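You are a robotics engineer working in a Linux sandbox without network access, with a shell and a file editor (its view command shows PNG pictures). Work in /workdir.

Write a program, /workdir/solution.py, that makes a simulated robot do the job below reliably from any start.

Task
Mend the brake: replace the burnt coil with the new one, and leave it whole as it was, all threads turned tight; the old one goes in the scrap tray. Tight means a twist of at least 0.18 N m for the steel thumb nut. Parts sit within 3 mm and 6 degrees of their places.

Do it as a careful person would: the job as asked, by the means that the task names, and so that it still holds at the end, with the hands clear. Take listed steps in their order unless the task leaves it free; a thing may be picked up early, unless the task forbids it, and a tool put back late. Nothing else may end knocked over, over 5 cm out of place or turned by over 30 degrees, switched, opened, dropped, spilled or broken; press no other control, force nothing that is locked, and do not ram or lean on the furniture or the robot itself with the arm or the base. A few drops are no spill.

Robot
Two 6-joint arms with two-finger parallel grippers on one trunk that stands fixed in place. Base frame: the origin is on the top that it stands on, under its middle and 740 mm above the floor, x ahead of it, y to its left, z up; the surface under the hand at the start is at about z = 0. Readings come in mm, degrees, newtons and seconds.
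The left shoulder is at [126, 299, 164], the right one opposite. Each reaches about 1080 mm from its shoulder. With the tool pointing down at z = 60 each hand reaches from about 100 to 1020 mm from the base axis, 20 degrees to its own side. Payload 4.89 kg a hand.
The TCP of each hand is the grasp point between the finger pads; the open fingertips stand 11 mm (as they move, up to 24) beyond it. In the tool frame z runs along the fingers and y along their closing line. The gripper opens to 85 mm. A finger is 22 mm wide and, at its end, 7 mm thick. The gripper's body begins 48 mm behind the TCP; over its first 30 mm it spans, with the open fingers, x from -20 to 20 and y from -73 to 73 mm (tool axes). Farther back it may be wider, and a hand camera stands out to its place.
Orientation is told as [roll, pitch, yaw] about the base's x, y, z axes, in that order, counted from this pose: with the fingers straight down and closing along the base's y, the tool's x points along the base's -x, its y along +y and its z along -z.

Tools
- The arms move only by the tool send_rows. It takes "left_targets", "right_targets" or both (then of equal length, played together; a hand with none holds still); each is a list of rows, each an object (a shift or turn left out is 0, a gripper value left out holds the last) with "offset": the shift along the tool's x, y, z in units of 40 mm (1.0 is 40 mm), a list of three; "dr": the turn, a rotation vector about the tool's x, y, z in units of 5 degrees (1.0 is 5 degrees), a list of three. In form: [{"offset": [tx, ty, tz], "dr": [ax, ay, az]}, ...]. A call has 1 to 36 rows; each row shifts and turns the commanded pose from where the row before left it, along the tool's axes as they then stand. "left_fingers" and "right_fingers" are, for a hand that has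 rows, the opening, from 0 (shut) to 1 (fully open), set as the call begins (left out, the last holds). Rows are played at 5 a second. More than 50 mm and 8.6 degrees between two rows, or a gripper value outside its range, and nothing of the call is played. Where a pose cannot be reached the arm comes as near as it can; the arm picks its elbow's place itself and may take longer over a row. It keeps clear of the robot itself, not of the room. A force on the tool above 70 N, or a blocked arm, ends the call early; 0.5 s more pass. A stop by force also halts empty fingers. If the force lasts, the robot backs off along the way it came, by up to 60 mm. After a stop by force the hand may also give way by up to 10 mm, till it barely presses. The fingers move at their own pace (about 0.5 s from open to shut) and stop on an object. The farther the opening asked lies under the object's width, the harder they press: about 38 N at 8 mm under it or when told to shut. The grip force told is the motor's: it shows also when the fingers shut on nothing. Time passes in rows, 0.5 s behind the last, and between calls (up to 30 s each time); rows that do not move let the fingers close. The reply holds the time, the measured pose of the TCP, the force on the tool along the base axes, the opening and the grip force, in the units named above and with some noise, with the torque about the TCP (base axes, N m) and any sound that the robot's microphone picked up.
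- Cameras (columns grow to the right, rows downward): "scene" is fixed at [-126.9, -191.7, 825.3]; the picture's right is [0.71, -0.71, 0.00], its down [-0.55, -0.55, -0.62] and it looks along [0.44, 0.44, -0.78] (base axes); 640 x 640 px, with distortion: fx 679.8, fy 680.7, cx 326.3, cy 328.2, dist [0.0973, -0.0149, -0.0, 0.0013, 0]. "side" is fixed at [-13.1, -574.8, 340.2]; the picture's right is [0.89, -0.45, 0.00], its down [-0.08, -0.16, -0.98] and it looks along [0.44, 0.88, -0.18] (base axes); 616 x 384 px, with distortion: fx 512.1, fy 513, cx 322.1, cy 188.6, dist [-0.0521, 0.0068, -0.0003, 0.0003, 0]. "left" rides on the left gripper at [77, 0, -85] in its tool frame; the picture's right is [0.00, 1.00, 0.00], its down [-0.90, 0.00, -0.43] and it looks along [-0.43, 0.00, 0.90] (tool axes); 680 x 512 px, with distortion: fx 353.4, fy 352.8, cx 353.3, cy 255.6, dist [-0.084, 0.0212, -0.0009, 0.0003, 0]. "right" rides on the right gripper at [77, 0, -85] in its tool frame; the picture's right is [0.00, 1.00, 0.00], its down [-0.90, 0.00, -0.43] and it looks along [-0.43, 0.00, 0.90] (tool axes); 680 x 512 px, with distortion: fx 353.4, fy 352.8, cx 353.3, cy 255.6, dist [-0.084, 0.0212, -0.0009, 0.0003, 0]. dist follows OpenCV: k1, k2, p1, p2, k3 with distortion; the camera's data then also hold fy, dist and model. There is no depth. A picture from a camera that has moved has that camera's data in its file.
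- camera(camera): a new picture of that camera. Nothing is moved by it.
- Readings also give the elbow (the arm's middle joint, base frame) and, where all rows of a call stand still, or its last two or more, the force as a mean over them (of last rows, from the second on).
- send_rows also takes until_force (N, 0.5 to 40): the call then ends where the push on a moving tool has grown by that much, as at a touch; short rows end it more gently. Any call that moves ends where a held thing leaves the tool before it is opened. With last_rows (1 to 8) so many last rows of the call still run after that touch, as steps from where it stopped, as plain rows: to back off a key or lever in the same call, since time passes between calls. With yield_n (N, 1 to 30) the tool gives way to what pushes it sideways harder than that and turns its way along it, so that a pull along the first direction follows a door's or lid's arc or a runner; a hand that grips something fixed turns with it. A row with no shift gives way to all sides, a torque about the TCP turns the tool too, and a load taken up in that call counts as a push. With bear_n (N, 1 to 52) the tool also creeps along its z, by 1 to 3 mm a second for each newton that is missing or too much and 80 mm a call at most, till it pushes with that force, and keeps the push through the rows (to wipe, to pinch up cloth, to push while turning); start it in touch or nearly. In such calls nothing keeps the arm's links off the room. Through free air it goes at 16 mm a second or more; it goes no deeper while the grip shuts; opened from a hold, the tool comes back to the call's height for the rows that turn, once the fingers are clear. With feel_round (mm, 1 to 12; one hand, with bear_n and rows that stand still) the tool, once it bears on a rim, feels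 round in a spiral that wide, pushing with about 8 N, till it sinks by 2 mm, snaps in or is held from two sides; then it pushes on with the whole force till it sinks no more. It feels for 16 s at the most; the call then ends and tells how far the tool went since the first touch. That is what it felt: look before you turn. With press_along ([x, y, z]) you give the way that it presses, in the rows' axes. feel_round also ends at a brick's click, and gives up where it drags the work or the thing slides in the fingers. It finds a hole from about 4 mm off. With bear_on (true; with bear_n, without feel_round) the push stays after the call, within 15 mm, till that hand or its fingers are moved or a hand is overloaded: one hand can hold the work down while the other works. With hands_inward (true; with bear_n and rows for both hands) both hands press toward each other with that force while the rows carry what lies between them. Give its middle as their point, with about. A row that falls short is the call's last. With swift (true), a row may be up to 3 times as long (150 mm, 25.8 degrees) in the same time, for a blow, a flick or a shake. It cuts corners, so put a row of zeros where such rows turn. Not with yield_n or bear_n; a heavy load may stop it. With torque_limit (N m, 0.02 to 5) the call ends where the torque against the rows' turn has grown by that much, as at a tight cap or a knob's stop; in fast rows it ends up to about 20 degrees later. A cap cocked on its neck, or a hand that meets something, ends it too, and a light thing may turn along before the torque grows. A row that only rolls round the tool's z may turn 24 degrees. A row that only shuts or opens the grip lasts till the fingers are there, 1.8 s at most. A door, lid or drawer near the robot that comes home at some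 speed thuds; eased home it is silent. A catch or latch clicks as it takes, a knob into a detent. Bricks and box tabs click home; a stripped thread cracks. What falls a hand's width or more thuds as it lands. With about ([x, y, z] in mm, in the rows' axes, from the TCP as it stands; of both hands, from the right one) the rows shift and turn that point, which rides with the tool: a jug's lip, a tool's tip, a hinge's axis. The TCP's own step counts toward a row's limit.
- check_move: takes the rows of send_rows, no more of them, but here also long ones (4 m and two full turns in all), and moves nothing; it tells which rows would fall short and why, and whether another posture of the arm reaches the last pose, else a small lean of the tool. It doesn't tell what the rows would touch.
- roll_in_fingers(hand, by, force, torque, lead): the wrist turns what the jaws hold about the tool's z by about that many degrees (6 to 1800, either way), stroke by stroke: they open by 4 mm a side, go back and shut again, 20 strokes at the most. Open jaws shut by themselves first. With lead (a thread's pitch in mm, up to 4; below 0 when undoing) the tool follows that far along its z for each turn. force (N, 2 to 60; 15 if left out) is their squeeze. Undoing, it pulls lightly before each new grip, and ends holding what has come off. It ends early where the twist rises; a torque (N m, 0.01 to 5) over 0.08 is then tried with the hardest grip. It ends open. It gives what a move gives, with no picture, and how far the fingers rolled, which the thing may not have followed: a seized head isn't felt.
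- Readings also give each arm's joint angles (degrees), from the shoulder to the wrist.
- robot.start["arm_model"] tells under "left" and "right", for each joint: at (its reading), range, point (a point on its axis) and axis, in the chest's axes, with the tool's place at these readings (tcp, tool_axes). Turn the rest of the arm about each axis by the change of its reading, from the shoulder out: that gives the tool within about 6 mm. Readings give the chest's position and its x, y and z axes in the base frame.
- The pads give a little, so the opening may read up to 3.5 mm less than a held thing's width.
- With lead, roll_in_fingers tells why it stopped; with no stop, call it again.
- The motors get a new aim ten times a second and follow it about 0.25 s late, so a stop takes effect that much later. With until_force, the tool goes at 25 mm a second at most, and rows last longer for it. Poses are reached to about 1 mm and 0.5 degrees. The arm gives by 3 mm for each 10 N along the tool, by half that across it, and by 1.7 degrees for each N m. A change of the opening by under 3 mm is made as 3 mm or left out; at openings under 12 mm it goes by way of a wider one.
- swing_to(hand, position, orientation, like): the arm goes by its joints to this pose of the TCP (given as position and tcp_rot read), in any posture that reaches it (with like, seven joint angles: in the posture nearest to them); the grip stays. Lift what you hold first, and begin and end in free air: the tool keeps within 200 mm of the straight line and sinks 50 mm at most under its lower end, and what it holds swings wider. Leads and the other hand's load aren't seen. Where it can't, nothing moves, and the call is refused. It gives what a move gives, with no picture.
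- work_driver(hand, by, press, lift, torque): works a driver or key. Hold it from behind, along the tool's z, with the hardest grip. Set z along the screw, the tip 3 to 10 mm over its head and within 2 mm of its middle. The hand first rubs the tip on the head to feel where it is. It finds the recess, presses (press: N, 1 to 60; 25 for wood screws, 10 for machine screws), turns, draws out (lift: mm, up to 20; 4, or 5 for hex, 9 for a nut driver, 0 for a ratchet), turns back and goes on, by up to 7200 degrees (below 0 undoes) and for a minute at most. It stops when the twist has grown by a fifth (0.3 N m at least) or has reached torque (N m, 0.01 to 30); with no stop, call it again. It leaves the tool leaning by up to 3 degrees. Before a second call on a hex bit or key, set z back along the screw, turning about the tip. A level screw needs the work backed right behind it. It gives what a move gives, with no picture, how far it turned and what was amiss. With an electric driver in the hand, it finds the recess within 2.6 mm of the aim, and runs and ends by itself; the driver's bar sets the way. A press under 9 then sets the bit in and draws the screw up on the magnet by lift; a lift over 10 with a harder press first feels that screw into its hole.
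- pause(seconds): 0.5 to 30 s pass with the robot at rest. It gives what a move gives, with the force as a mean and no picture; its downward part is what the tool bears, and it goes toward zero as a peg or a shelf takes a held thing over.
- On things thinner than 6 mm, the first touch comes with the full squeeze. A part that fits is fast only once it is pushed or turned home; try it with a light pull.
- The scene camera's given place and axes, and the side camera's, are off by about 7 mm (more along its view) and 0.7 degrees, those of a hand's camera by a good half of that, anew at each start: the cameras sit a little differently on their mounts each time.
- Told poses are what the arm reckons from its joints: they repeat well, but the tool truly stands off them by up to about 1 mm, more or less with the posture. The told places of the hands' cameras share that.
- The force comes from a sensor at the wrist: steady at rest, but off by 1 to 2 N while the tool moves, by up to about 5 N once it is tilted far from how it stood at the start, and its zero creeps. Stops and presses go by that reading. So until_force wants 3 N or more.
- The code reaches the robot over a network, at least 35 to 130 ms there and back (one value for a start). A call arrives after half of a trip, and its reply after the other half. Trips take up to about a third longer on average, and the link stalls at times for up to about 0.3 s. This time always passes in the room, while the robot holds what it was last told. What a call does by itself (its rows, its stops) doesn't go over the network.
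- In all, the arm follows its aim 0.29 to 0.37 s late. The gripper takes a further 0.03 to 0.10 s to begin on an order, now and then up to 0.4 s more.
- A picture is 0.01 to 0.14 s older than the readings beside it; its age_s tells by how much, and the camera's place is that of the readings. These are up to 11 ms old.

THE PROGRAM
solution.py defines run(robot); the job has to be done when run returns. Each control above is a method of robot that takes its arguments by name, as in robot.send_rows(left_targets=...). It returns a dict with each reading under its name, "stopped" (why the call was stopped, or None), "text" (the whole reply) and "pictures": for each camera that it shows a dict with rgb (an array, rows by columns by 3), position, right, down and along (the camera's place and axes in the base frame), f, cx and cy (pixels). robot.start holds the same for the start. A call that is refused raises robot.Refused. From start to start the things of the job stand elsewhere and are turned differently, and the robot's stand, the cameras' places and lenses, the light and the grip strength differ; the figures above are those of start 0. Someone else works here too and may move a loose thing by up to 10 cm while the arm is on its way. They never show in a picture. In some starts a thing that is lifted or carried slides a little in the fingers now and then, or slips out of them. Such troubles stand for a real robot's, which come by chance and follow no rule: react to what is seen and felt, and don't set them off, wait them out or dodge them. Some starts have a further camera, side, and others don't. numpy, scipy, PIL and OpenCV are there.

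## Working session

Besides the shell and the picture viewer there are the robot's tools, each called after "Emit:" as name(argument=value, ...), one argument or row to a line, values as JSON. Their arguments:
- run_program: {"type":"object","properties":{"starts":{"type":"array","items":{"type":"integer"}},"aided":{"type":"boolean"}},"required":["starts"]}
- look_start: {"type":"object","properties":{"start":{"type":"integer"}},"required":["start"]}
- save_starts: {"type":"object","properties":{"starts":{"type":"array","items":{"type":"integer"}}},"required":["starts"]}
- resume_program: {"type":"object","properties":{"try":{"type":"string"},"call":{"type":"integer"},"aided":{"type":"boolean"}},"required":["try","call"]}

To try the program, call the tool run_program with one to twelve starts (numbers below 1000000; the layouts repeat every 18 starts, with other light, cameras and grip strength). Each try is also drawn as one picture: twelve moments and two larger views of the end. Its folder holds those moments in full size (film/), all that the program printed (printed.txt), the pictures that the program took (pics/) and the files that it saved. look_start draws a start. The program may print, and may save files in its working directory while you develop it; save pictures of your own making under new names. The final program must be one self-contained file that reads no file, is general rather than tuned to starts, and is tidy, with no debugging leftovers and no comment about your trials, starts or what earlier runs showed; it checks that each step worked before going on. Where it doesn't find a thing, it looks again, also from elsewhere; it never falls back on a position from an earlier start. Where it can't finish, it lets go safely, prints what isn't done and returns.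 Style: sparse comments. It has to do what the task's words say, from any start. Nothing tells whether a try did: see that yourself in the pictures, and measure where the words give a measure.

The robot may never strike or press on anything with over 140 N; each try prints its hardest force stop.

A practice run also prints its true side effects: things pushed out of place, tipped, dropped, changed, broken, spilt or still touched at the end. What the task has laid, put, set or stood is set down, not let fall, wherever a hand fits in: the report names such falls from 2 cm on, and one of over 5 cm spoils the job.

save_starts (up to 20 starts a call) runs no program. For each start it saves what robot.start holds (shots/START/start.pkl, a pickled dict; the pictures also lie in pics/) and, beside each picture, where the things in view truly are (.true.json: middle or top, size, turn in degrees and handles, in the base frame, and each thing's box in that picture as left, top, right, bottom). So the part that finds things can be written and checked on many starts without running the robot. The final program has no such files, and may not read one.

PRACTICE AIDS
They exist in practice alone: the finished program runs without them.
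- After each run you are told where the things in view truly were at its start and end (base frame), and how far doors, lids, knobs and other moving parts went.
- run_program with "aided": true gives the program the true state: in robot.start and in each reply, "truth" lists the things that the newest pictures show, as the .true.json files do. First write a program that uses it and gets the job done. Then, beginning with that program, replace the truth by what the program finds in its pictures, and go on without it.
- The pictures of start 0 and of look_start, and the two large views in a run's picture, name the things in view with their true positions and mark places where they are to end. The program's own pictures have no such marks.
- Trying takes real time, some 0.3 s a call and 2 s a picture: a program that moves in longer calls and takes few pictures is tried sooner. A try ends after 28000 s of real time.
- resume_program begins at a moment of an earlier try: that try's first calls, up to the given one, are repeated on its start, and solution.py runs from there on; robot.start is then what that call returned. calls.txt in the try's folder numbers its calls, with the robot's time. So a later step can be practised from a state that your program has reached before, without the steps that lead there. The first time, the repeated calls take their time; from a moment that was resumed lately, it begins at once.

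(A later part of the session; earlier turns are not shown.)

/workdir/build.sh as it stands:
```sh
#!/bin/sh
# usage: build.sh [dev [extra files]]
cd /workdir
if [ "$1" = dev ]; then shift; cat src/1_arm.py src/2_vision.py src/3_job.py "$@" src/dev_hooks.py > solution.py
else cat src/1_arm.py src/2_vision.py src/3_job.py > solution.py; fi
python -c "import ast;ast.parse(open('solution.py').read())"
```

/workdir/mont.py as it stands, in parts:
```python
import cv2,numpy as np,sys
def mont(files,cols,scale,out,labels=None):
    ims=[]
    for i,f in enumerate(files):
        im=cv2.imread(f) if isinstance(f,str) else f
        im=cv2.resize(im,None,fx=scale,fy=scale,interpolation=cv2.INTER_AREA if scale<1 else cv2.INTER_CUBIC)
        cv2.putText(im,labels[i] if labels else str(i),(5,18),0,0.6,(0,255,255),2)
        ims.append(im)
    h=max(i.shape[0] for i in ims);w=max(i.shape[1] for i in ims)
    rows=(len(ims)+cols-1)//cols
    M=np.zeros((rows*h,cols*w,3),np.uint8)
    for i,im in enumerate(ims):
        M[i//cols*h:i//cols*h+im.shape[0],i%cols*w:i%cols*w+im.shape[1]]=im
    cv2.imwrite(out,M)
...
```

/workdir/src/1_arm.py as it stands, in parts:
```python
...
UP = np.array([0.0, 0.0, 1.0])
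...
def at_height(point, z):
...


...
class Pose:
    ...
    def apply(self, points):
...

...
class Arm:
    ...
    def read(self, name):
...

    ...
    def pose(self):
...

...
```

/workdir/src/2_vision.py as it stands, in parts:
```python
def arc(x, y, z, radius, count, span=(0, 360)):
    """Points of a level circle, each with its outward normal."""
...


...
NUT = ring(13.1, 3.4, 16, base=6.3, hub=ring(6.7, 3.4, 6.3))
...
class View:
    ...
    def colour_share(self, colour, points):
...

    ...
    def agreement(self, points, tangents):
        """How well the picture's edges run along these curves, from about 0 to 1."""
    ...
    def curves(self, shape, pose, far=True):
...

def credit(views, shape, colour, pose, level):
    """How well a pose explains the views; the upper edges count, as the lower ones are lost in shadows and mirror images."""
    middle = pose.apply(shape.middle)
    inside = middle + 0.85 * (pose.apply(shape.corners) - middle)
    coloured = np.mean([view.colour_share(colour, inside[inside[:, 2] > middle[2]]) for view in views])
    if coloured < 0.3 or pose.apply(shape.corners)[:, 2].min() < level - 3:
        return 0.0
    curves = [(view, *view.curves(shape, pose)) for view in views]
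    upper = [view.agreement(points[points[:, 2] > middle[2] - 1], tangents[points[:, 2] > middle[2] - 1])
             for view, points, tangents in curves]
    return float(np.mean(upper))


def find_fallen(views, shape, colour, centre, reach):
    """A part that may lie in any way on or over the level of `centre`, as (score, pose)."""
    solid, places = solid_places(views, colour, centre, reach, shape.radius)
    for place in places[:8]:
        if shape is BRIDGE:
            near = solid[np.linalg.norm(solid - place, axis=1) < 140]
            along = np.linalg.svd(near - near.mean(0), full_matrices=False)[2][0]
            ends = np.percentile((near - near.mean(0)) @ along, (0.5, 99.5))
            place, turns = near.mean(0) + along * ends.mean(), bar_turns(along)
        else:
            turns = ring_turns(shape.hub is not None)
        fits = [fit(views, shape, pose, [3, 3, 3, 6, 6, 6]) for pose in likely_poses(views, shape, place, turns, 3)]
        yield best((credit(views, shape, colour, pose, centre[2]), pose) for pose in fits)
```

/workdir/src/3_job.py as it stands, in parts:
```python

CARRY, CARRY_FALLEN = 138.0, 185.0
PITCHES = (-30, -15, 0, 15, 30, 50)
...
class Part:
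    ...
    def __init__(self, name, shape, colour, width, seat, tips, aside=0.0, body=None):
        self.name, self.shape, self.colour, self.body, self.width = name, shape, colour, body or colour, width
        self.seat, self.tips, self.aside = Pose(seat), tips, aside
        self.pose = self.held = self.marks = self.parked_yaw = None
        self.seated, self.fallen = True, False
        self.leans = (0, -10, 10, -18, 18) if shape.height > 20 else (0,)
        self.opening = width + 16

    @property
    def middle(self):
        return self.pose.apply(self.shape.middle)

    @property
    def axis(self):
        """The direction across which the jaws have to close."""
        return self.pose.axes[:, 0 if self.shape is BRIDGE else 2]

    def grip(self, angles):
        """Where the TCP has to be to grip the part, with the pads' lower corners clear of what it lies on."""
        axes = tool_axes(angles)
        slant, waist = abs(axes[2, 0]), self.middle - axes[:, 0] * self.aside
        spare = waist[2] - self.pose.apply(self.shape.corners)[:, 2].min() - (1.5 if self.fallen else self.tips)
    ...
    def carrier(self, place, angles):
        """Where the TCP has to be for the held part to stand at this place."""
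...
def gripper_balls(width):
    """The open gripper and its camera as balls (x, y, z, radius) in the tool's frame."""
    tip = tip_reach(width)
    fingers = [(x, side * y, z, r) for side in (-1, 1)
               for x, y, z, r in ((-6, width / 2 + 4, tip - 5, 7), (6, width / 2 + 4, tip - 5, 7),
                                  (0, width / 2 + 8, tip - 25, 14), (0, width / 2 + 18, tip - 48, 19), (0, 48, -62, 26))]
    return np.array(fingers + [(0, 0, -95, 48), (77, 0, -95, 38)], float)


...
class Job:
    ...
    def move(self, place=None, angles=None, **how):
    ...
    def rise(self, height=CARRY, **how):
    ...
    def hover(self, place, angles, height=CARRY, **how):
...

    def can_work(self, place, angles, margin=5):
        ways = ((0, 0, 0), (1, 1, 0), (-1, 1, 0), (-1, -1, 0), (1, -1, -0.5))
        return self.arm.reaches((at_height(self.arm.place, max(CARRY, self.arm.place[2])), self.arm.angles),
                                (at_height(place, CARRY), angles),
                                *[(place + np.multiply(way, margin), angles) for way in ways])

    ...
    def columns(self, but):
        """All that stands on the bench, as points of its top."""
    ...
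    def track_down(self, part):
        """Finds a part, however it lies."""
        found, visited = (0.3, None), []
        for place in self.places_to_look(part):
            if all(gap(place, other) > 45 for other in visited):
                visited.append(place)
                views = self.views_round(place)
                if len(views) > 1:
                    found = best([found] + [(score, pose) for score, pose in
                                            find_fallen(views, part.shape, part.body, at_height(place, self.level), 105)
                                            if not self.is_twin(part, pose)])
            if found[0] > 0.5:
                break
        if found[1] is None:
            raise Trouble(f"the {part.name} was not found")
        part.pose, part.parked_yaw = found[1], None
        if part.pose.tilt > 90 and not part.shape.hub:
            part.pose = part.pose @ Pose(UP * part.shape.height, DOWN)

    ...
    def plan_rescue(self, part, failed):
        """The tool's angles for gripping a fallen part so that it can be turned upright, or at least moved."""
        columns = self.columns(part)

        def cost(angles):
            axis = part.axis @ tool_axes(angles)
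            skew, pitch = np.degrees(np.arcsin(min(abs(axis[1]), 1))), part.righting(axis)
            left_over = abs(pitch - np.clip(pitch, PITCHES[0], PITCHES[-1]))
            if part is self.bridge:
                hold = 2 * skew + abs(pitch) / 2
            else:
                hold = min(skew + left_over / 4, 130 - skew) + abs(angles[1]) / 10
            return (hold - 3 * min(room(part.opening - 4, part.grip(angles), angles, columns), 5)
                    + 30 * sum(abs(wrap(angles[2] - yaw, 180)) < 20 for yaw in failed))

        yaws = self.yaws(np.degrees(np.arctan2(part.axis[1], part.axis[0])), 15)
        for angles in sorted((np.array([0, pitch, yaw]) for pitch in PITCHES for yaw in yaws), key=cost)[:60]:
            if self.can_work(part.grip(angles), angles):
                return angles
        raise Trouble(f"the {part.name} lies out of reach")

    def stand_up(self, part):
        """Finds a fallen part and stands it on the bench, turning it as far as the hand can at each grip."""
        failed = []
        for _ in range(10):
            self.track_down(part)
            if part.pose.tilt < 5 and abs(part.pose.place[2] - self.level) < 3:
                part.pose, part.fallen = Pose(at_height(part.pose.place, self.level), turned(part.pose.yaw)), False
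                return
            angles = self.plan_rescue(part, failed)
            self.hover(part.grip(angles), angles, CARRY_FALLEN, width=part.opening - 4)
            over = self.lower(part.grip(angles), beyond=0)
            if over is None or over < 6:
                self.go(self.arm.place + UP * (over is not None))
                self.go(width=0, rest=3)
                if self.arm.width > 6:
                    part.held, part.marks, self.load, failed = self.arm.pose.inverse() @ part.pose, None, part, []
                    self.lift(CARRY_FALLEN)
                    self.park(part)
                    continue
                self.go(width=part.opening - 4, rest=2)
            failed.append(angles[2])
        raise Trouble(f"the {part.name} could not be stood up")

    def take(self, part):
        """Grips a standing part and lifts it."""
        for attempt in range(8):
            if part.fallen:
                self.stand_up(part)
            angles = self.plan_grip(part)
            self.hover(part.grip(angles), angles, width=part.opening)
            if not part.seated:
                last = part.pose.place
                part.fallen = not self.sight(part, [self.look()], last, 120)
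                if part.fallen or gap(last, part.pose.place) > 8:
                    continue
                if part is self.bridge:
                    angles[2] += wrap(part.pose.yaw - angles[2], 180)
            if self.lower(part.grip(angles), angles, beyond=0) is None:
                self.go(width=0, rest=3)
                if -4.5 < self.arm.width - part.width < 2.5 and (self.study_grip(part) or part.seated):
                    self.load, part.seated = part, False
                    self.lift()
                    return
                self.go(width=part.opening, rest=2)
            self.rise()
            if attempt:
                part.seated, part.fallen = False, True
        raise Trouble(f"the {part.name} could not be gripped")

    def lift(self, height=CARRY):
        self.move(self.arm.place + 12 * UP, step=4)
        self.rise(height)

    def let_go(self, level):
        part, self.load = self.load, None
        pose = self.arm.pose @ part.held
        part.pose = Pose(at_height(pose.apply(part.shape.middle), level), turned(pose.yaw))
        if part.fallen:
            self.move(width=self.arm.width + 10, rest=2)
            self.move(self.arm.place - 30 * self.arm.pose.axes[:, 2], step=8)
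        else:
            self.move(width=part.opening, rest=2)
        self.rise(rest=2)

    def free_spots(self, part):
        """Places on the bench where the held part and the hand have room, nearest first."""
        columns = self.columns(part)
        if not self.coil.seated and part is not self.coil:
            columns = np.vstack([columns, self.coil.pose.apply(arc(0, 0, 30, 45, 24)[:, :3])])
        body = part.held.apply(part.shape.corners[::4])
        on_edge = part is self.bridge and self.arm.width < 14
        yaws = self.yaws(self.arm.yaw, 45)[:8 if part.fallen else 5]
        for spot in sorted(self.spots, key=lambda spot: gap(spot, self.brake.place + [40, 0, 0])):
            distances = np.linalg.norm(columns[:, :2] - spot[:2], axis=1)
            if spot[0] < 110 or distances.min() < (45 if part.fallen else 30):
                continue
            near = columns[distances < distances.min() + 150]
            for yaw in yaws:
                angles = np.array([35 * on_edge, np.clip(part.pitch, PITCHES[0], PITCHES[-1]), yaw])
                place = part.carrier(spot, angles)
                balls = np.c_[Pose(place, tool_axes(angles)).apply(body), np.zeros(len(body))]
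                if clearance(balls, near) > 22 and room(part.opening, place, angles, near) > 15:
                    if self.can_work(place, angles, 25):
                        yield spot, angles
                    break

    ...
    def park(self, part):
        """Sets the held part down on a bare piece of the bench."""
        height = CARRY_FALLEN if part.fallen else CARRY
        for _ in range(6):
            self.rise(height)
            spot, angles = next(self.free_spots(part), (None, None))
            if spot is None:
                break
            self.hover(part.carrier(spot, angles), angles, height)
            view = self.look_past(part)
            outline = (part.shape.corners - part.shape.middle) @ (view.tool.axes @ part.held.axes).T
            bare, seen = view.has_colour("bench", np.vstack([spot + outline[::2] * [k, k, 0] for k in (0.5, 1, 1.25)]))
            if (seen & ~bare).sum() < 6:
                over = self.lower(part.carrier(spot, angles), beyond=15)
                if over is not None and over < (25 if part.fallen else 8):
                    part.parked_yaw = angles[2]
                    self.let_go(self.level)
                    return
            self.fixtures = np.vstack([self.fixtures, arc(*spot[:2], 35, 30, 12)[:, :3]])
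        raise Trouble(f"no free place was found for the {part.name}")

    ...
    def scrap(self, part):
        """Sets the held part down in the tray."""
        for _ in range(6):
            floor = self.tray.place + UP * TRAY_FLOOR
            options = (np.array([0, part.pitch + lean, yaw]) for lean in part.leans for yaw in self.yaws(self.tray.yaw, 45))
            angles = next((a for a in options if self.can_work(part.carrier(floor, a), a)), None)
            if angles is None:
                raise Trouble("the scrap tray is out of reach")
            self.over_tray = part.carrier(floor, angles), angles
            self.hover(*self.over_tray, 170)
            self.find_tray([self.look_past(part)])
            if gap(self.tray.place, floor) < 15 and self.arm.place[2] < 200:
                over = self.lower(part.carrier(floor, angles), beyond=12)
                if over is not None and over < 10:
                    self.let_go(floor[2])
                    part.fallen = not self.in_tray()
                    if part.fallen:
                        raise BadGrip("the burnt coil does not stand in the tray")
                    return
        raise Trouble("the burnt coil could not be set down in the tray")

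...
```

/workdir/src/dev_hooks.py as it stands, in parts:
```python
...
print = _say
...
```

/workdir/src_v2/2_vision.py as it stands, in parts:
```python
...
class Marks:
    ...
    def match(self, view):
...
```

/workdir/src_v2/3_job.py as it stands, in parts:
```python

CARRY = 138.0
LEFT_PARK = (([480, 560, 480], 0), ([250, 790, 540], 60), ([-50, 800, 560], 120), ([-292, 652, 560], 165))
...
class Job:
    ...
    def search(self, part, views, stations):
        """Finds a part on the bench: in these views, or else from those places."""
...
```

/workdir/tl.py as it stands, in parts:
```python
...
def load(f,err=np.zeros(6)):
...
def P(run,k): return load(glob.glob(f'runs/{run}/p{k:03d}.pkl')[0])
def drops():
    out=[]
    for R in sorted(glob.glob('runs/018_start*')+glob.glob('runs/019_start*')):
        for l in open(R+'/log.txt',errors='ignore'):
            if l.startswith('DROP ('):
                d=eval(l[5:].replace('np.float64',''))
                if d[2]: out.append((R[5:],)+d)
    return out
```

```bash
cd /workdir && cat > resc.sh <<'E'
#!/bin/sh
for d in "$@"; do echo "== $d"; grep -a 'TOSSED\|TRACK\|PLAN\|RESCUED\|FAILED\|STOP\|Error\|slipped\|let go' runs/$d/log.txt | grep -v '!!' | sed -e 's/TRACK //' -e "s/true ('[a-z ]*',/true/" -e 's/\.0\b//g' -e 's/\.[0-9]*//g' | tr -s ' ' | tr '\n' ';' | sed 's/TOSSED/\nT/g' | cut -c1-${W:-420}; echo; done
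E
chmod +x resc.sh; ./resc.sh 019_start0 019_start3 019_start4 019_start6 019_start12 019_start15
```

```text
== 019_start0

T thumb nut [ 0 -35 71]; p15 [309 187 10] tilt 47 true [310, 187, 11], 46); PLAN [ 0 0 -61] room -1; p22 [329 201 7] tilt 1 true [330, 201, 8], 0);RESCUED thumb nut;
T thumb nut [ 0 0 -15]; p30 [293 158 7] tilt 1 true [294, 158, 8], 0);RESCUED thumb nut;
T thumb nut [ 0 0 109]; p45 [ 21 127 7] tilt 179 true [23, 127, 8], 180); PLAN [ 0 -30 239] room 51; p72 [328 105 13] tilt 90 true [329, 105, 13], 90); PLAN [ 0 -30 -75] room 12; p79 [348 229 7] tilt 1 true [349, 229, 8], 0);RESCUED thumb nut;
T thumb nut [ 0 0 24]; p87 [310 269 7] tilt 1 true [311, 269, 8], 0);RESCUED thumb nut;
T bridge [ 0 0 -8]; p94 [163 240 24] tilt 89 true [164, 239, 24], 89); PLAN [ 0 15 174] room 17; p101 [337 36 4] tilt 1 true [338, 36, 5], 180);RESCUED bridge;
T brake disc [ 0 0 49];FAILED the brake disc was not found;
T coil shell [ 0 -35 -28]; p135 [347 264 27] tilt 26 true [349, 264, 28], 27); PLAN [ 0 0 10] room 3; p142 [340 161 16] tilt 0 true [341, 161, 17], 0);RESCUED coil shell;
T new coil [ 0 0 -41]; p150 [311 291 24] tilt 29 true [313, 291, 25], 31); PLAN [ 0 0 -103] room 6; p157 [310 330 14] tilt 0 true [311, 329, 15], 0);RESCUED new coil;

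== 019_start3

T thumb nut [ 0 -35 95]; p15 [360 49 7] tilt 1 true [361, 49, 8], 0);RESCUED thumb nut;
T thumb nut [ 0 -35 65]; p23 [356 251 6] tilt 177 true [357, 252, 8], 180); PLAN [ 0 -30 158] room 6; p30 [390 137 7] tilt 0 true [391, 137, 8], 0);RESCUED thumb nut;
T thumb nut [ 0 0 -74]; p52 [302 239 18] tilt 16 true [304, 238, 15], 0); PLAN [ 0 0 17] room -6; p78 [302 238 17] tilt 16 true [304, 238, 15], 0); PLAN [ 0 0 -35] room -6; p104 [302 238 18 ] tilt 14 true [304, 238, 15], 0); PLAN [ 0 0 111] room -6; p130 [311 226 21] tilt 47 true [304, 238, 15], 0); PLAN [ 0 0 -8] room -3; p156 [310 226 21] tilt 47 true [304, 238, 15], 0); PLAN [ 0 0 -100] room -3; p182 [302 237 17] 
T thumb nut [ 0 0 88]; p294 [367 79 7] tilt 1 true [368, 79, 8], 0);RESCUED thumb nut;
T bridge [ 0 0 63]; p301 [198 69 7] tilt 6 true None; PLAN [ 0 0 -97] room -3; p308 [399 130 4] tilt 1 true [400, 131, 5], 180);RESCUED bridge;
T brake disc [ 0 0 16]; p315 [144 61 5] tilt 1 true [145, 62, 6], 0);RESCUED brake disc;
T coil shell [ 0 0 48]; p322 [362 134 22] tilt 14 true [363, 135, 23], 14); PLAN [ 0 0 215] room 6; p329 [380 8 16] tilt 0 true [381, 9, 17], 0);RESCUED coil shell;
T new coil [ 0 55 55]; p337 [375 73 23] tilt 90 true [376, 73, 23], 90); PLAN [ 0 0 45] room 3; p344 [160 140 14] tilt 1 true [161, 141, 15], 180);RESCUED new coil;

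== 019_start4

T thumb nut [ 0 0 125]; p15 [347 18 6] tilt 178 true [346, 18, 8], 180); PLAN [ 0 -30 158] room 9; p22 [344 78 10] tilt 46 true [344, 78, 11], 46); PLAN [ 0 0 212] room 42; p29 [329 51 7] tilt 1 true [329, 51, 8], 0);RESCUED thumb nut;
T thumb nut [ 0 0 33]; p37 [327 -7 7] tilt 1 true [327, -8, 8], 0);RESCUED thumb nut;
T thumb nut [ 0 0 91]; p45 [151 -22 7] tilt 1 true [151, -23, 8], 0);RESCUED thumb nut;
T thumb nut [ 0 55 64]; p53 [ 288 -109 6] tilt 178 true [288, -110, 8], 180); PLAN [ 0 -30 6] room 16; p60 [348 33 7] tilt 1 true [347, 33, 8], 0);RESCUED thumb nut;
T bridge [ 0 0 16]; p67 [121 48 8] tilt 4 true [121, 48, 9], 4); PLAN [ 0 0 209] room 29; p74 [331 129 4 ] tilt 1 true [331, 129, 5], 0);RESCUED bridge;
T brake disc [ 0 0 -22]; p81 [ 220 -104 5] tilt 0 true [220, -105, 6], 180);RESCUED brake disc;
T coil shell [ 0 -35 45]; p88 [305 98 27] tilt 90 true [305, 98, 28], 90); PLAN [ 0 -15 -106] room 3; p95 [332 -28 16] tilt 0 true [332, -29, 17], 0);RESCUED coil shell;
T new coil [ 0 -35 -31]; p103 [359 67 14 ] tilt 0 true [359, 67, 15], 0);RESCUED new coil;

== 019_start6

T thumb nut [ 0 0 32]; p15 [322 294 6] tilt 179 true [322, 293, 8], 180); PLAN [ 0 -30 -91] room 36;FAILED a move ended early (out of reach);
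T thumb nut [ 0 0 46]; p23 [286 168 12] tilt 152 true [287, 168, 13], 152); PLAN [ 0 -30 182] room -1; p30 [318 144 6 ] tilt 179 true [319, 143, 8], 180); PLAN [ 0 -30 159] room 16; p37 [344 179 10] tilt 50 true [346, 179, 11], 50); PLAN [ 0 15 50] room 38; p44 [328 149 7] tilt 0 true [329, 148, 8], 0);RESCUED thumb nut; p52 [312 59 7 ] tilt 2 true [313, 59, 8], 0);
T thumb nut [ 0 -35 106]; p60 [290 72 7] tilt 6 true [291, 72, 9], 6); PLAN [ 0 50 1] room 2; p67 [329 150 7] tilt 1 true [330, 150, 8], 0);RESCUED thumb nut;
T bridge [ 0 0 84]; p91 [64 85 12] tilt 14 true None; PLAN [ 0 0 93] room 44; p98 [364 206 4] tilt 2 true None;RESCUED bridge;
T brake disc [ 0 0 103]; p112 [ 70 197 4] tilt 0 true None;RESCUED brake disc;
T coil shell [ 0 -35 112]; p119 [297 110 20] tilt 11 true None; PLAN [ 0 0 -0] room 5; p126 [340 79 15] tilt 0 true None;RESCUED coil shell;
T new coil [ 0 -35 121]; p134 [295 140 18] tilt 12 true None; PLAN [0 0 1] room 5; p141 [260 297 13] tilt 1 true None;RESCUED new coil;

== 019_start12

T thumb nut [ 0 -35 79]; p15 [324 133 7] tilt 1 true [325, 134, 8], 0);RESCUED thumb nut;
T thumb nut [ 0 0 83]; p23 [392 210 6] tilt 177 true None; PLAN [ 0 -30 132] room 20; p29 [344 172 7] tilt 178 true [345, 174, 8], 180); PLAN [ 0 -30 212] room 8; p36 [372 180 7] tilt 2 true [373, 182, 8], 0);RESCUED thumb nut;
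T thumb nut [ 0 0 -43]; p60 [14 36 26] tilt 123 true [27, 53, 13], 90);FAILED the thumb nut lies out of reach;
T thumb nut [ 0 55 -67]; p68 [297 179 6] tilt 179 true [298, 180, 8], 180); PLAN [ 0 50 -3] room 8; p75 [349 123 7] tilt 1 true [350, 125, 8], 0);RESCUED thumb nut;
T bridge [ 0 0 136]; p82 [169 170 24] tilt 83 true [169, 171, 25], 95); PLAN [ 0 15 201] room 6; p89 [368 180 4] tilt 3 true [369, 182, 5], 180);RESCUED bridge;
T brake disc [ 0 0 10]; p96 [320 215 5] tilt 1 true [321, 217, 6], 180);RESCUED brake disc;
T coil shell [ 0 55 88]; p103 [310 136 21] tilt 11 true [311, 137, 22], 11); PLAN [ 0 0 25] room 7; p110 [339 62 16] tilt 1 true [340, 63, 17], 0);RESCUED coil shell;
T new coil [ 0 -35 96]; p118 [326 105 14] tilt 1 true [326, 106, 15], 0);RESCUED new coil;

== 019_start15

T thumb nut [ 0 0 162]; p15 [356 180 7] tilt 1 true [357, 181, 8], 0);RESCUED thumb nut;
T thumb nut [ 0 55 -53]; p23 [367 153 7] tilt 1 true [367, 154, 8], 0);RESCUED thumb nut;
T thumb nut [ 0 0 20]; p31 [171 191 7 ] tilt 0 true [171, 191, 8], 0);RESCUED thumb nut;
T thumb nut [ 0 0 111]; p39 [358 157 7 ] tilt 1 true [358, 158, 8], 0);RESCUED thumb nut;
T bridge [ 0 0 10]; p46 [200 232 22] tilt 88 true [200, 233, 22], 92); PLAN [ 0 -30 9] room 10; p53 [393 210 5] tilt 1 true [394, 211, 5], 0);RESCUED bridge;
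T brake disc [ 0 0 -43]; p60 [191 126 5] tilt 2 true None;RESCUED brake disc; STOP 370 send_rows stopped in row 5 (right hand): the held thing left the tool; the commanded pose is now the measured one; p67 [274 199 36 ] tilt 0 true None; PLAN [ 0 0 -51] room 5; p74 [381 90 16] tilt 0 true None;RESCUED coil shell;
T new coil [ 0 -35 142]; p82 [319 359 14] tilt 1 true None;RESCUED new coil;
```

```bash
cd /workdir && cat > moved.py <<'E'
# when did the leaflet or tray move?
import pickle,glob,sys,numpy as np
from scipy.spatial.transform import Rotation as Ro
for R in sorted(glob.glob(f'runs/{sys.argv[1]}_start*')):
    last={}
    for f in sorted(glob.glob(R+'/p[0-9]*.pkl')):
        d=pickle.load(open(f,'rb'))
        for q in d['truth'] or []:
            if q['name'] in('leaflet','scrap tray') and 'centre' in q:
                if q['name'] in last and np.abs(np.subtract(q['centre'],last[q['name']][0])).max()>1: print(R[5:],q['name'],last[q['name']],'->',q['centre'],f[-8:-4],d['who'],d['call'],np.round(d['place']))
                last[q['name']]=(q['centre'],f[-8:-4],d['call'])
E
python moved.py 019; python moved.py 017;  python moved.py 018
```

```text
019_start0 leaflet ([513.0, 74.0, 133.0], 'p016', 123) -> [516.0, 73.0, 133.0] p017 views_round 132 [369. 287. 149.]
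019_start0 leaflet ([516.0, 73.0, 133.0], 'p073', 406) -> [522.0, 73.0, 133.0] p074 views_round 415 [384. 319. 150.]
019_start12 leaflet ([614.0, 47.0, 133.0], 'p030', 233) -> [624.0, 48.0, 133.0] p031 views_round 242 [385. 278. 150.]
019_start4 leaflet ([536.0, 189.0, 133.0], 'p015', 111) -> [538.0, 193.0, 133.0] p016 look_past 123 [338.  70. 185.]
019_start4 leaflet ([538.0, 193.0, 133.0], 'p023', 160) -> [550.0, 190.0, 133.0] p024 views_round 169 [356. 139. 151.]
019_start4 scrap tray ([163.0, -154.0, 14.0], 'p075', 444) -> [139.0, -216.0, 14.0] p076 views_round 454 [227.  61. 149.]
019_start4 leaflet ([550.0, 190.0, 133.0], 'p089', 515) -> [554.0, 191.0, 133.0] p090 views_round 524 [370.  55. 149.]
019_start6 leaflet ([592.0, 201.0, 133.0], 'p061', 410) -> [604.0, 194.0, 133.0] p062 views_round 419 [360. 238. 150.]
017_start9 leaflet ([515.0, 36.0, 133.0], 'p016', 167) -> [517.0, 36.0, 133.0] p017 study_grip 172 [388. 141.  27.]
018_start12 scrap tray ([345.0, -58.0, 14.0], 'p040', 326) -> [346.0, -62.0, 14.0] p041 views_round 336 [286. 128. 150.]
018_start6 scrap tray ([323.0, -54.0, 14.0], 'p017', 216) -> [330.0, -68.0, 14.0] p018 views_round 225 [353. 200. 150.]
```

```bash
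cd /workdir && grep -a -B8 -A4 'out of reach' runs/019_start6/log.txt | cut -c1-170 | head -30; grep -a FALLEN runs/019_start12/log.txt | sed -n '7,13p' | cut -c1-200; grep -a FALLEN runs/019_start0/log.txt | sed -n '4,9p' | cut -c1-200; head -c 600 runs/019_start6/calls.txt; sed -n '112,120p' runs/019_start6/calls.txt | cut -c1-250
```

```text
unscrew thumb nut call 29 t 38 pic 8
  lower [224.83 205.62 103.27] -> None F [ 0.2 -0.1  0.7]
T T T T T T free   study_grip p9 True w 25.6 held [ 0.05  0.   26.25] angles [  0.    0.  228.3]
TOSSED thumb nut [ 0.    0.   32.63]
stand_up thumb nut call 93 t 170 pic 10
  FALLEN p10+6 [319.48 214.14] ['0.28@[212 294  18]', '0.63@[322 294   3]', '0.31@[251 186  51]']
  TRACK p15 [322.  294.    6.5] tilt 179 true ('steel thumb nut', [322.0, 293.0, 8.0], 180)
  PLAN [  0.   -30.   -91.25] room 36
  !! stand_up: a move ended early (out of reach) call 117 pic 16 at [324.9 296.5 183.2]
FAILED a move ended early (out of reach)
unscrew thumb nut call 119 t 211 pic 16
  lower [224.66  95.77 103.27] -> None F [1.3 0.4 0.8]
T T T T T T T T T free   study_grip p17 True w 25.6 held [ 1.99  0.   26.24] angles [  0.   0. 223.]
TOSSED thumb nut [ 0.    0.   46.91]
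  FALLEN p50+6 [224.35  93.97] []
  FALLEN p56+5 [344. -60.] []
  FALLEN p63+6 [327.95 108.49] ['0.66@[298 180   4]']
  FALLEN p70+6 [329.96 150.43] ['0.85@[350 124  11]', '0.31@[251 151  15]']
  FALLEN p77+6 [215.88 171.39] ['0.57@[169 170  25]']
  FALLEN p84+6 [370.49 180.5 ] ['0.89@[369 180   5]', '0.89@[369 180   5]']
  FALLEN p91+6 [248.84 171.95] ['0.75@[321 215   5]']
  FALLEN p33+6 [206.27 151.57] ['0.69@[294 158  11]']
  FALLEN p40+6 [ 27.   130.75] ['0.33@[-6 28 23]', '0.67@[ 22 128   4]', '0.28@[ 6 29 25]']
  FALLEN p47+6 [329.66 111.19] ['0.87@[293 158  11]', '0.30@[419  91  11]', '0.48@[328 109  13]']
  FALLEN p56+5 [224.35 255.55] ['0.36@[291 313  24]', '0.37@[304 310  23]', '0.67@[294 158  11]']
  FALLEN p61+6 [224.36 145.55] ['0.70@[294 158  11]', '0.45@[328 109  13]']
  FALLEN p67+6 [209. -18.] []
1 1.0 s send_rows
2 2.5 s swing_to
3 4.4 s swing_to
4 6.2 s swing_to
5 7.9 s swing_to
6 8.0 s check_move
7 10.3 s send_rows
8 10.4 s camera
9 11.3 s check_move
10 14.0 s send_rows
11 14.1 s camera
12 14.8 s check_move
13 17.5 s send_rows
14 17.6 s camera
15 18.3 s check_move
16 20.9 s send_rows
17 21.0 s camera
18 21.1 s check_move
19 24.7 s send_rows
20 24.8 s camera
21 25.0 s check_move
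22 28.5 s send_rows
23 28.6 s camera
24 28.8 s check_move
25 34.6 s send_rows
26 34.7 s camera
27 34.9 s check_move
28 38.4 s send_rows
29 38.5 s camera
30 44.1 s send_rows
31 44.2 s camera
32 44.4 s check_mo112 198.6 s check_move
113 198.7 s check_move
114 198.8 s check_move
115 198.9 s check_move
116 206.9 s send_rows
117 208.1 s send_rows
118 209.6 s send_rows
119 210.6 s send_rows
120 213.5 s send_rows
```

```bash
cd /workdir && cat > t34.py <<'E'
import pickle,glob,re,sys,numpy as np
T,F=[],[]
for R in sorted(glob.glob(f'runs/{sys.argv[1]}_start*')):
    name=None
    for l in open(R+'/log.txt',errors='ignore'):
        m=re.match(r'(stand_up|take) (.*) call',l)
        if m: name=m.group(2).split()[-1] if 'coil' not in m.group(2).split()[-1] else m.group(2)
        m=re.match(r'  FALLEN p(\d+)\+(\d)',l)
        if m:
            tr=[q for k in range(int(m.group(2))) for q in pickle.load(open(f'{R}/p{int(m.group(1))+k:03d}.pkl','rb'))['truth'] or [] if 'centre' in q]
            if not tr: continue
            for s,p in re.findall(r"'([\d.]+)@\[([^\]]*)\]",l):
                p=np.array(p.split(),float); t=min(tr,key=lambda q:np.linalg.norm(q['centre']-p)); d=np.linalg.norm(t['centre']-p)
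                (T if d<7 and name in t['name'] else F).append((float(s),name,t['name'][-8:],round(d),t['tilt'],R[14:],m.group(1)))
print('true lowest',sorted(T)[:8]); print('false highest',sorted(F)[::-1][:14])
E
python t34.py 019
```

```text
true lowest [(0.29, 'nut', 'humb nut', 3, 0, '0', '17'), (0.32, 'nut', 'humb nut', 2, 0, '4', '10'), (0.35, 'nut', 'humb nut', 3, 0, '4', '17'), (0.36, 'nut', 'humb nut', 3, 0, '0', '10'), (0.45, 'nut', 'humb nut', 4, 90, '0', '61'), (0.48, 'nut', 'humb nut', 4, 90, '0', '47'), (0.52, 'nut', 'humb nut', 4, 46, '0', '10'), (0.55, 'bridge', 'e bridge', 1, 89, '0', '89')]
false highest [(0.43, 'nut', 'humb nut', 21, 90, '12', '48'), (0.41, 'nut', 'new coil', 7, 0, '3', '192'), (0.41, 'nut', 'new coil', 6, 0, '3', '235'), (0.41, 'nut', 'humb nut', 67, 90, '12', '48'), (0.4, 'nut', 'new coil', 6, 0, '3', '209'), (0.4, 'nut', 'new coil', 6, 0, '12', '31'), (0.4, 'nut', 'new coil', 6, 0, '12', '31'), (0.39, 'nut', 'new coil', 15, 0, '3', '140'), (0.39, 'nut', 'new coil', 15, 0, '15', '26'), (0.39, 'nut', 'new coil', 13, 0, '3', '270'), (0.39, 'nut', 'new coil', 7, 0, '3', '62'), (0.39, 'nut', 'new coil', 7, 0, '3', '157'), (0.39, 'nut', 'new coil', 6, 0, '3', '42'), (0.39, 'nut', 'new coil', 6, 0, '3', '244')]
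```

```bash
cd /workdir && cat > t35.py <<'E'
from tl import *
import re
out=[]
for R in sorted(glob.glob('runs/019_start*')):
    name=None; n=0
    for l in open(R+'/log.txt',errors='ignore'):
        m=re.match(r'(stand_up|take) (.*) call',l)
        if m: name=m.group(2)
        m=re.match(r'  FALLEN p(\d+)\+(\d) \[([^\]]*)\]',l)
        if m and name=='thumb nut' and re.search("'0.[345]",l) and n<7:
            n+=1
            V=[P(R[5:],int(m.group(1))+k) for k in range(int(m.group(2)))]
            T=[q for v in V for q in v.truth]
            if not T: continue
            for s,p in find_fallen(V,NUT,'steel',np.r_[np.array(m.group(3).split(),float),V[0].d['level']],105):
                if s<.27: continue
                c=p.apply(UP*8); t=min(T,key=lambda q:np.linalg.norm(q['centre']-c)); d=np.linalg.norm(t['centre']-c)
                mid=p.apply(NUT.middle)
                ring_=arc(0,0,0,1,24)[:,:3]*1.7*NUT.radius
                o=np.mean([v.colour_share('steel',mid+ring_@v.camera.axes.T) for v in V])
                inside = mid + 0.85 * (p.apply(NUT.corners) - mid)
                i=np.mean([v.colour_share('steel', inside[inside[:, 2] > mid[2]]) for v in V])
                out.append((d<4 and 'nut' in t['name'] and abs(p.tilt-t['tilt'])<15,round(s,2),round(float(i),2),round(float(o),2),t['tilt'] if d<7 else -1,round(p.tilt),len(V)))
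pickle.dump(out,open('fp.pkl','wb'))
print('true',sorted([o[1:] for o in out if o[0]])[:12]); print('false',sorted([o[1:] for o in out if not o[0]])[::-1][:24])
E
timeout 560 python t35.py 2>&1 | sed 's/np.float64//g'
```

```text
true [(0.29, 0.37, 0.08, 0, 1, 6), (0.32, 0.47, 0.06, 0, 3, 6), (0.35, 0.48, 0.03, 0, 2, 6), (0.36, 0.52, 0.05, 0, 3, 6), (0.45, 0.71, 0.0, 90, 92, 6), (0.48, 0.84, 0.0, 90, 90, 6), (0.52, 0.89, 0.02, 46, 47, 6), (0.55, 0.9, 0.0, 46, 46, 6), (0.56, 0.82, 0.0, 50, 50, 6), (0.63, 0.97, 0.0, 180, 179, 6), (0.67, 0.76, 0.02, 0, 0, 5), (0.67, 0.98, 0.0, 180, 178, 6)]
false [(0.43, 0.95, 0.5, -1, 123, 2), (0.41, 0.64, 0.41, -1, 82, 2), (0.4, 0.97, 0.63, 0, 24, 6), (0.4, 0.97, 0.63, 0, 24, 6), (0.39, 1.0, 0.55, 0, 15, 5), (0.39, 1.0, 0.35, -1, 42, 6), (0.39, 0.93, 0.53, 0, 139, 6), (0.39, 0.49, 0.12, -1, 45, 2), (0.38, 1.0, 0.61, 0, 14, 6), (0.38, 1.0, 0.55, 0, 17, 5), (0.38, 0.99, 0.61, 0, 20, 6), (0.38, 0.88, 0.3, -1, 107, 2), (0.38, 0.81, 0.38, -1, 64, 2), (0.37, 1.0, 0.6, 0, 15, 6), (0.37, 0.88, 0.55, 0, 11, 5), (0.36, 0.99, 0.41, -1, 42, 5), (0.35, 0.99, 0.6, 0, 9, 6), (0.35, 0.99, 0.59, 0, 31, 6), (0.34, 0.44, 0.25, -1, 45, 6), (0.33, 0.75, 0.65, -1, 49, 6), (0.33, 0.6, 0.1, -1, 47, 6), (0.33, 0.55, 0.22, -1, 129, 6), (0.33, 0.44, 0.21, -1, 123, 6), (0.33, 0.34, 0.24, -1, 47, 6)]
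```

```bash
cd /workdir && python - <<'E'
def rep(a,b):
    global s
    assert s.count(a)==1,(a,s.count(a)); s=s.replace(a,b)
s=open('src/2_vision.py').read()
i=s.index("def credit("); j=s.index("def find_fallen(")
s=s[:i]+'''def credit(views, shape, colour, pose, level):
    """How well a pose explains the views. Only upper edges count: the lower ones are lost in shadows and mirror images."""
    middle, corners = pose.apply(shape.middle), pose.apply(shape.corners)
    inside = middle + 0.85 * (corners[corners[:, 2] > middle[2]] - middle)
    if corners[:, 2].min() < level - 3 or np.mean([view.colour_share(colour, inside) for view in views]) < 0.3:
        return 0.0
    halo, credits = arc(0, 0, 0, 1.5 * np.linalg.norm(corners - middle, axis=1).max(), 24)[:, :3], []
    for view in views:
        points, tangents = view.curves(shape, pose)
        upper = points[:, 2] > middle[2] - 1
        apart = 1 - view.colour_share(colour, middle + halo @ view.camera.axes.T)
        credits.append(view.agreement(points[upper], tangents[upper]) * apart if upper.any() else 0)
    return float(np.mean(credits))


'''+s[j:]
open('src/2_vision.py','w').write(s)
s=open('src/3_job.py').read()
rep('''    """The open gripper and its camera as balls''','''    """The open gripper, its camera and the wrist as balls''')
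rep("[(0, 0, -95, 48), (77, 0, -95, 38)]","[(77, 0, -95, 38), (0, 0, -95, 48), (0, 0, -165, 52), (0, 0, -265, 110)]")
rep('''    def can_work(self, place, angles, margin=5):''','''    def can_work(self, place, angles, margin=5, height=CARRY):''')
rep('''(at_height(self.arm.place, max(CARRY, self.arm.place[2])), self.arm.angles),
                                (at_height(place, CARRY), angles),''','''(at_height(self.arm.place, max(CARRY, self.arm.place[2])), self.arm.angles),
                                (at_height(place, height), angles),''')
rep('''key=cost)[:60]:
            if self.can_work(part.grip(angles), angles):''','''key=cost)[:60]:
            if self.can_work(part.grip(angles), angles, 8, CARRY_FALLEN):''')
rep("if self.can_work(place, angles, 25):","if self.can_work(place, angles, 25, part.carry):")
rep("near = columns[distances < distances.min() + 150]","near = columns[distances < 380]")
rep('''        height = CARRY_FALLEN if part.fallen else CARRY
        for _ in range(6):
            self.rise(height)''','''        for _ in range(6):
            self.rise(part.carry)''')
rep("self.hover(part.carrier(spot, angles), angles, height)","self.hover(part.carrier(spot, angles), angles, part.carry)")
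rep("angles, 8, CARRY_FALLEN)","angles, 8, part.carry)")
rep("self.hover(part.grip(angles), angles, CARRY_FALLEN, width","self.hover(part.grip(angles), angles, part.carry, width")
rep("self.lift(CARRY_FALLEN)","self.lift()")
rep('''    def lift(self, height=CARRY):
        self.move(self.arm.place + 12 * UP, step=4)
        self.rise(height)''','''    def lift(self):
        self.move(self.arm.place + 12 * UP, step=4)
        self.rise(self.load.carry)''')
rep('''            self.move(width=part.opening, rest=2)
        self.rise(rest=2)''','''            self.move(width=part.opening, rest=2)
        self.rise(part.carry, rest=2)''')
rep('''    @property
    def axis(self):''','''    @property
    def carry(self):
        return CARRY + 45 * self.fallen

    @property
    def axis(self):''')
rep("CARRY, CARRY_FALLEN = 138.0, 185.0","CARRY = 138.0")
rep("found, visited = (0.3, None), []","found, visited = (0.32, None), []")
rep("if found[0] > 0.5:\n                break","if found[0] > 0.42:\n                break")
rep("if self.can_work(part.carrier(floor, a), a)), None)","if self.can_work(part.carrier(floor, a), a, 5, 170)), None)")
rep('''            failed.append(angles[2])''','''            self.rise(part.carry)
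            failed.append(angles[2])''')
open('src/3_job.py','w').write(s)
E
python t31.py 2>&1 | awk '{printf "%s; ", $0} END {print ""}' | sed -e 's/col 0.00//g' -e 's/| others \[\]//g' -e 's/ [0-9]*s;/;/g' | tr -s ' '; ./build.sh dev
```

```text
0 b nut 0 #0 s 0.84 d 2.1 tilt 2 ; 1 coil 180 #0 s 0.77 d 1.5 tilt 0 ; 2 shell 180 #1 s 0.86 d 1.2 tilt 0 ; 3 coil 90 #0 s 0.73 d 1.5 tilt 90 ; 4 disc 166 #0 s 0.70 d 0.9 tilt 13 ; 5 b nut 180 #0 s 0.70 d 1.1 tilt 179 ; 6 b nut 90 #2 s 0.42 d 0.4 tilt 90 | others ['0.68/0.0']; 7 coil 180 #0 s 0.75 d 0.8 tilt 0 ; 8 shell 169 #0 s 0.88 d 0.6 tilt 10 ; 9 b nut 180 #0 s 0.68 d 1.6 tilt 179 ; 10 coil 90 #0 s 0.33 d 1.2 tilt 86 ; 11 shell 8 #0 s 0.74 d 1.4 tilt 8 ; 12 coil 180 #0 s 0.94 d 1.0 tilt 2 ; 13 disc 0 #0 s 0.83 d 0.8 tilt 1 ; 14 ridge 0 #0 s 0.91 d 0.6 tilt 0 ; 15 b nut 0 #1 s 0.85 d 1.5 tilt 1 ; 16 b nut 0 #0 s 0.86 d 1.0 tilt 0 | others ['0.81/0.0']; 17 coil 0 #0 s 0.71 d 1.4 tilt 1 ; 18 shell 0 #0 s 0.77 d 1.3 tilt 0 ; 19 disc 0 #0 s 0.69 d 1.3 tilt 1 ; 20 ridge 91 #0 s 0.59 d 1.3 tilt 91 ; 21 b nut 46 #1 s 0.38 d 2.0 tilt 44 ; 
```

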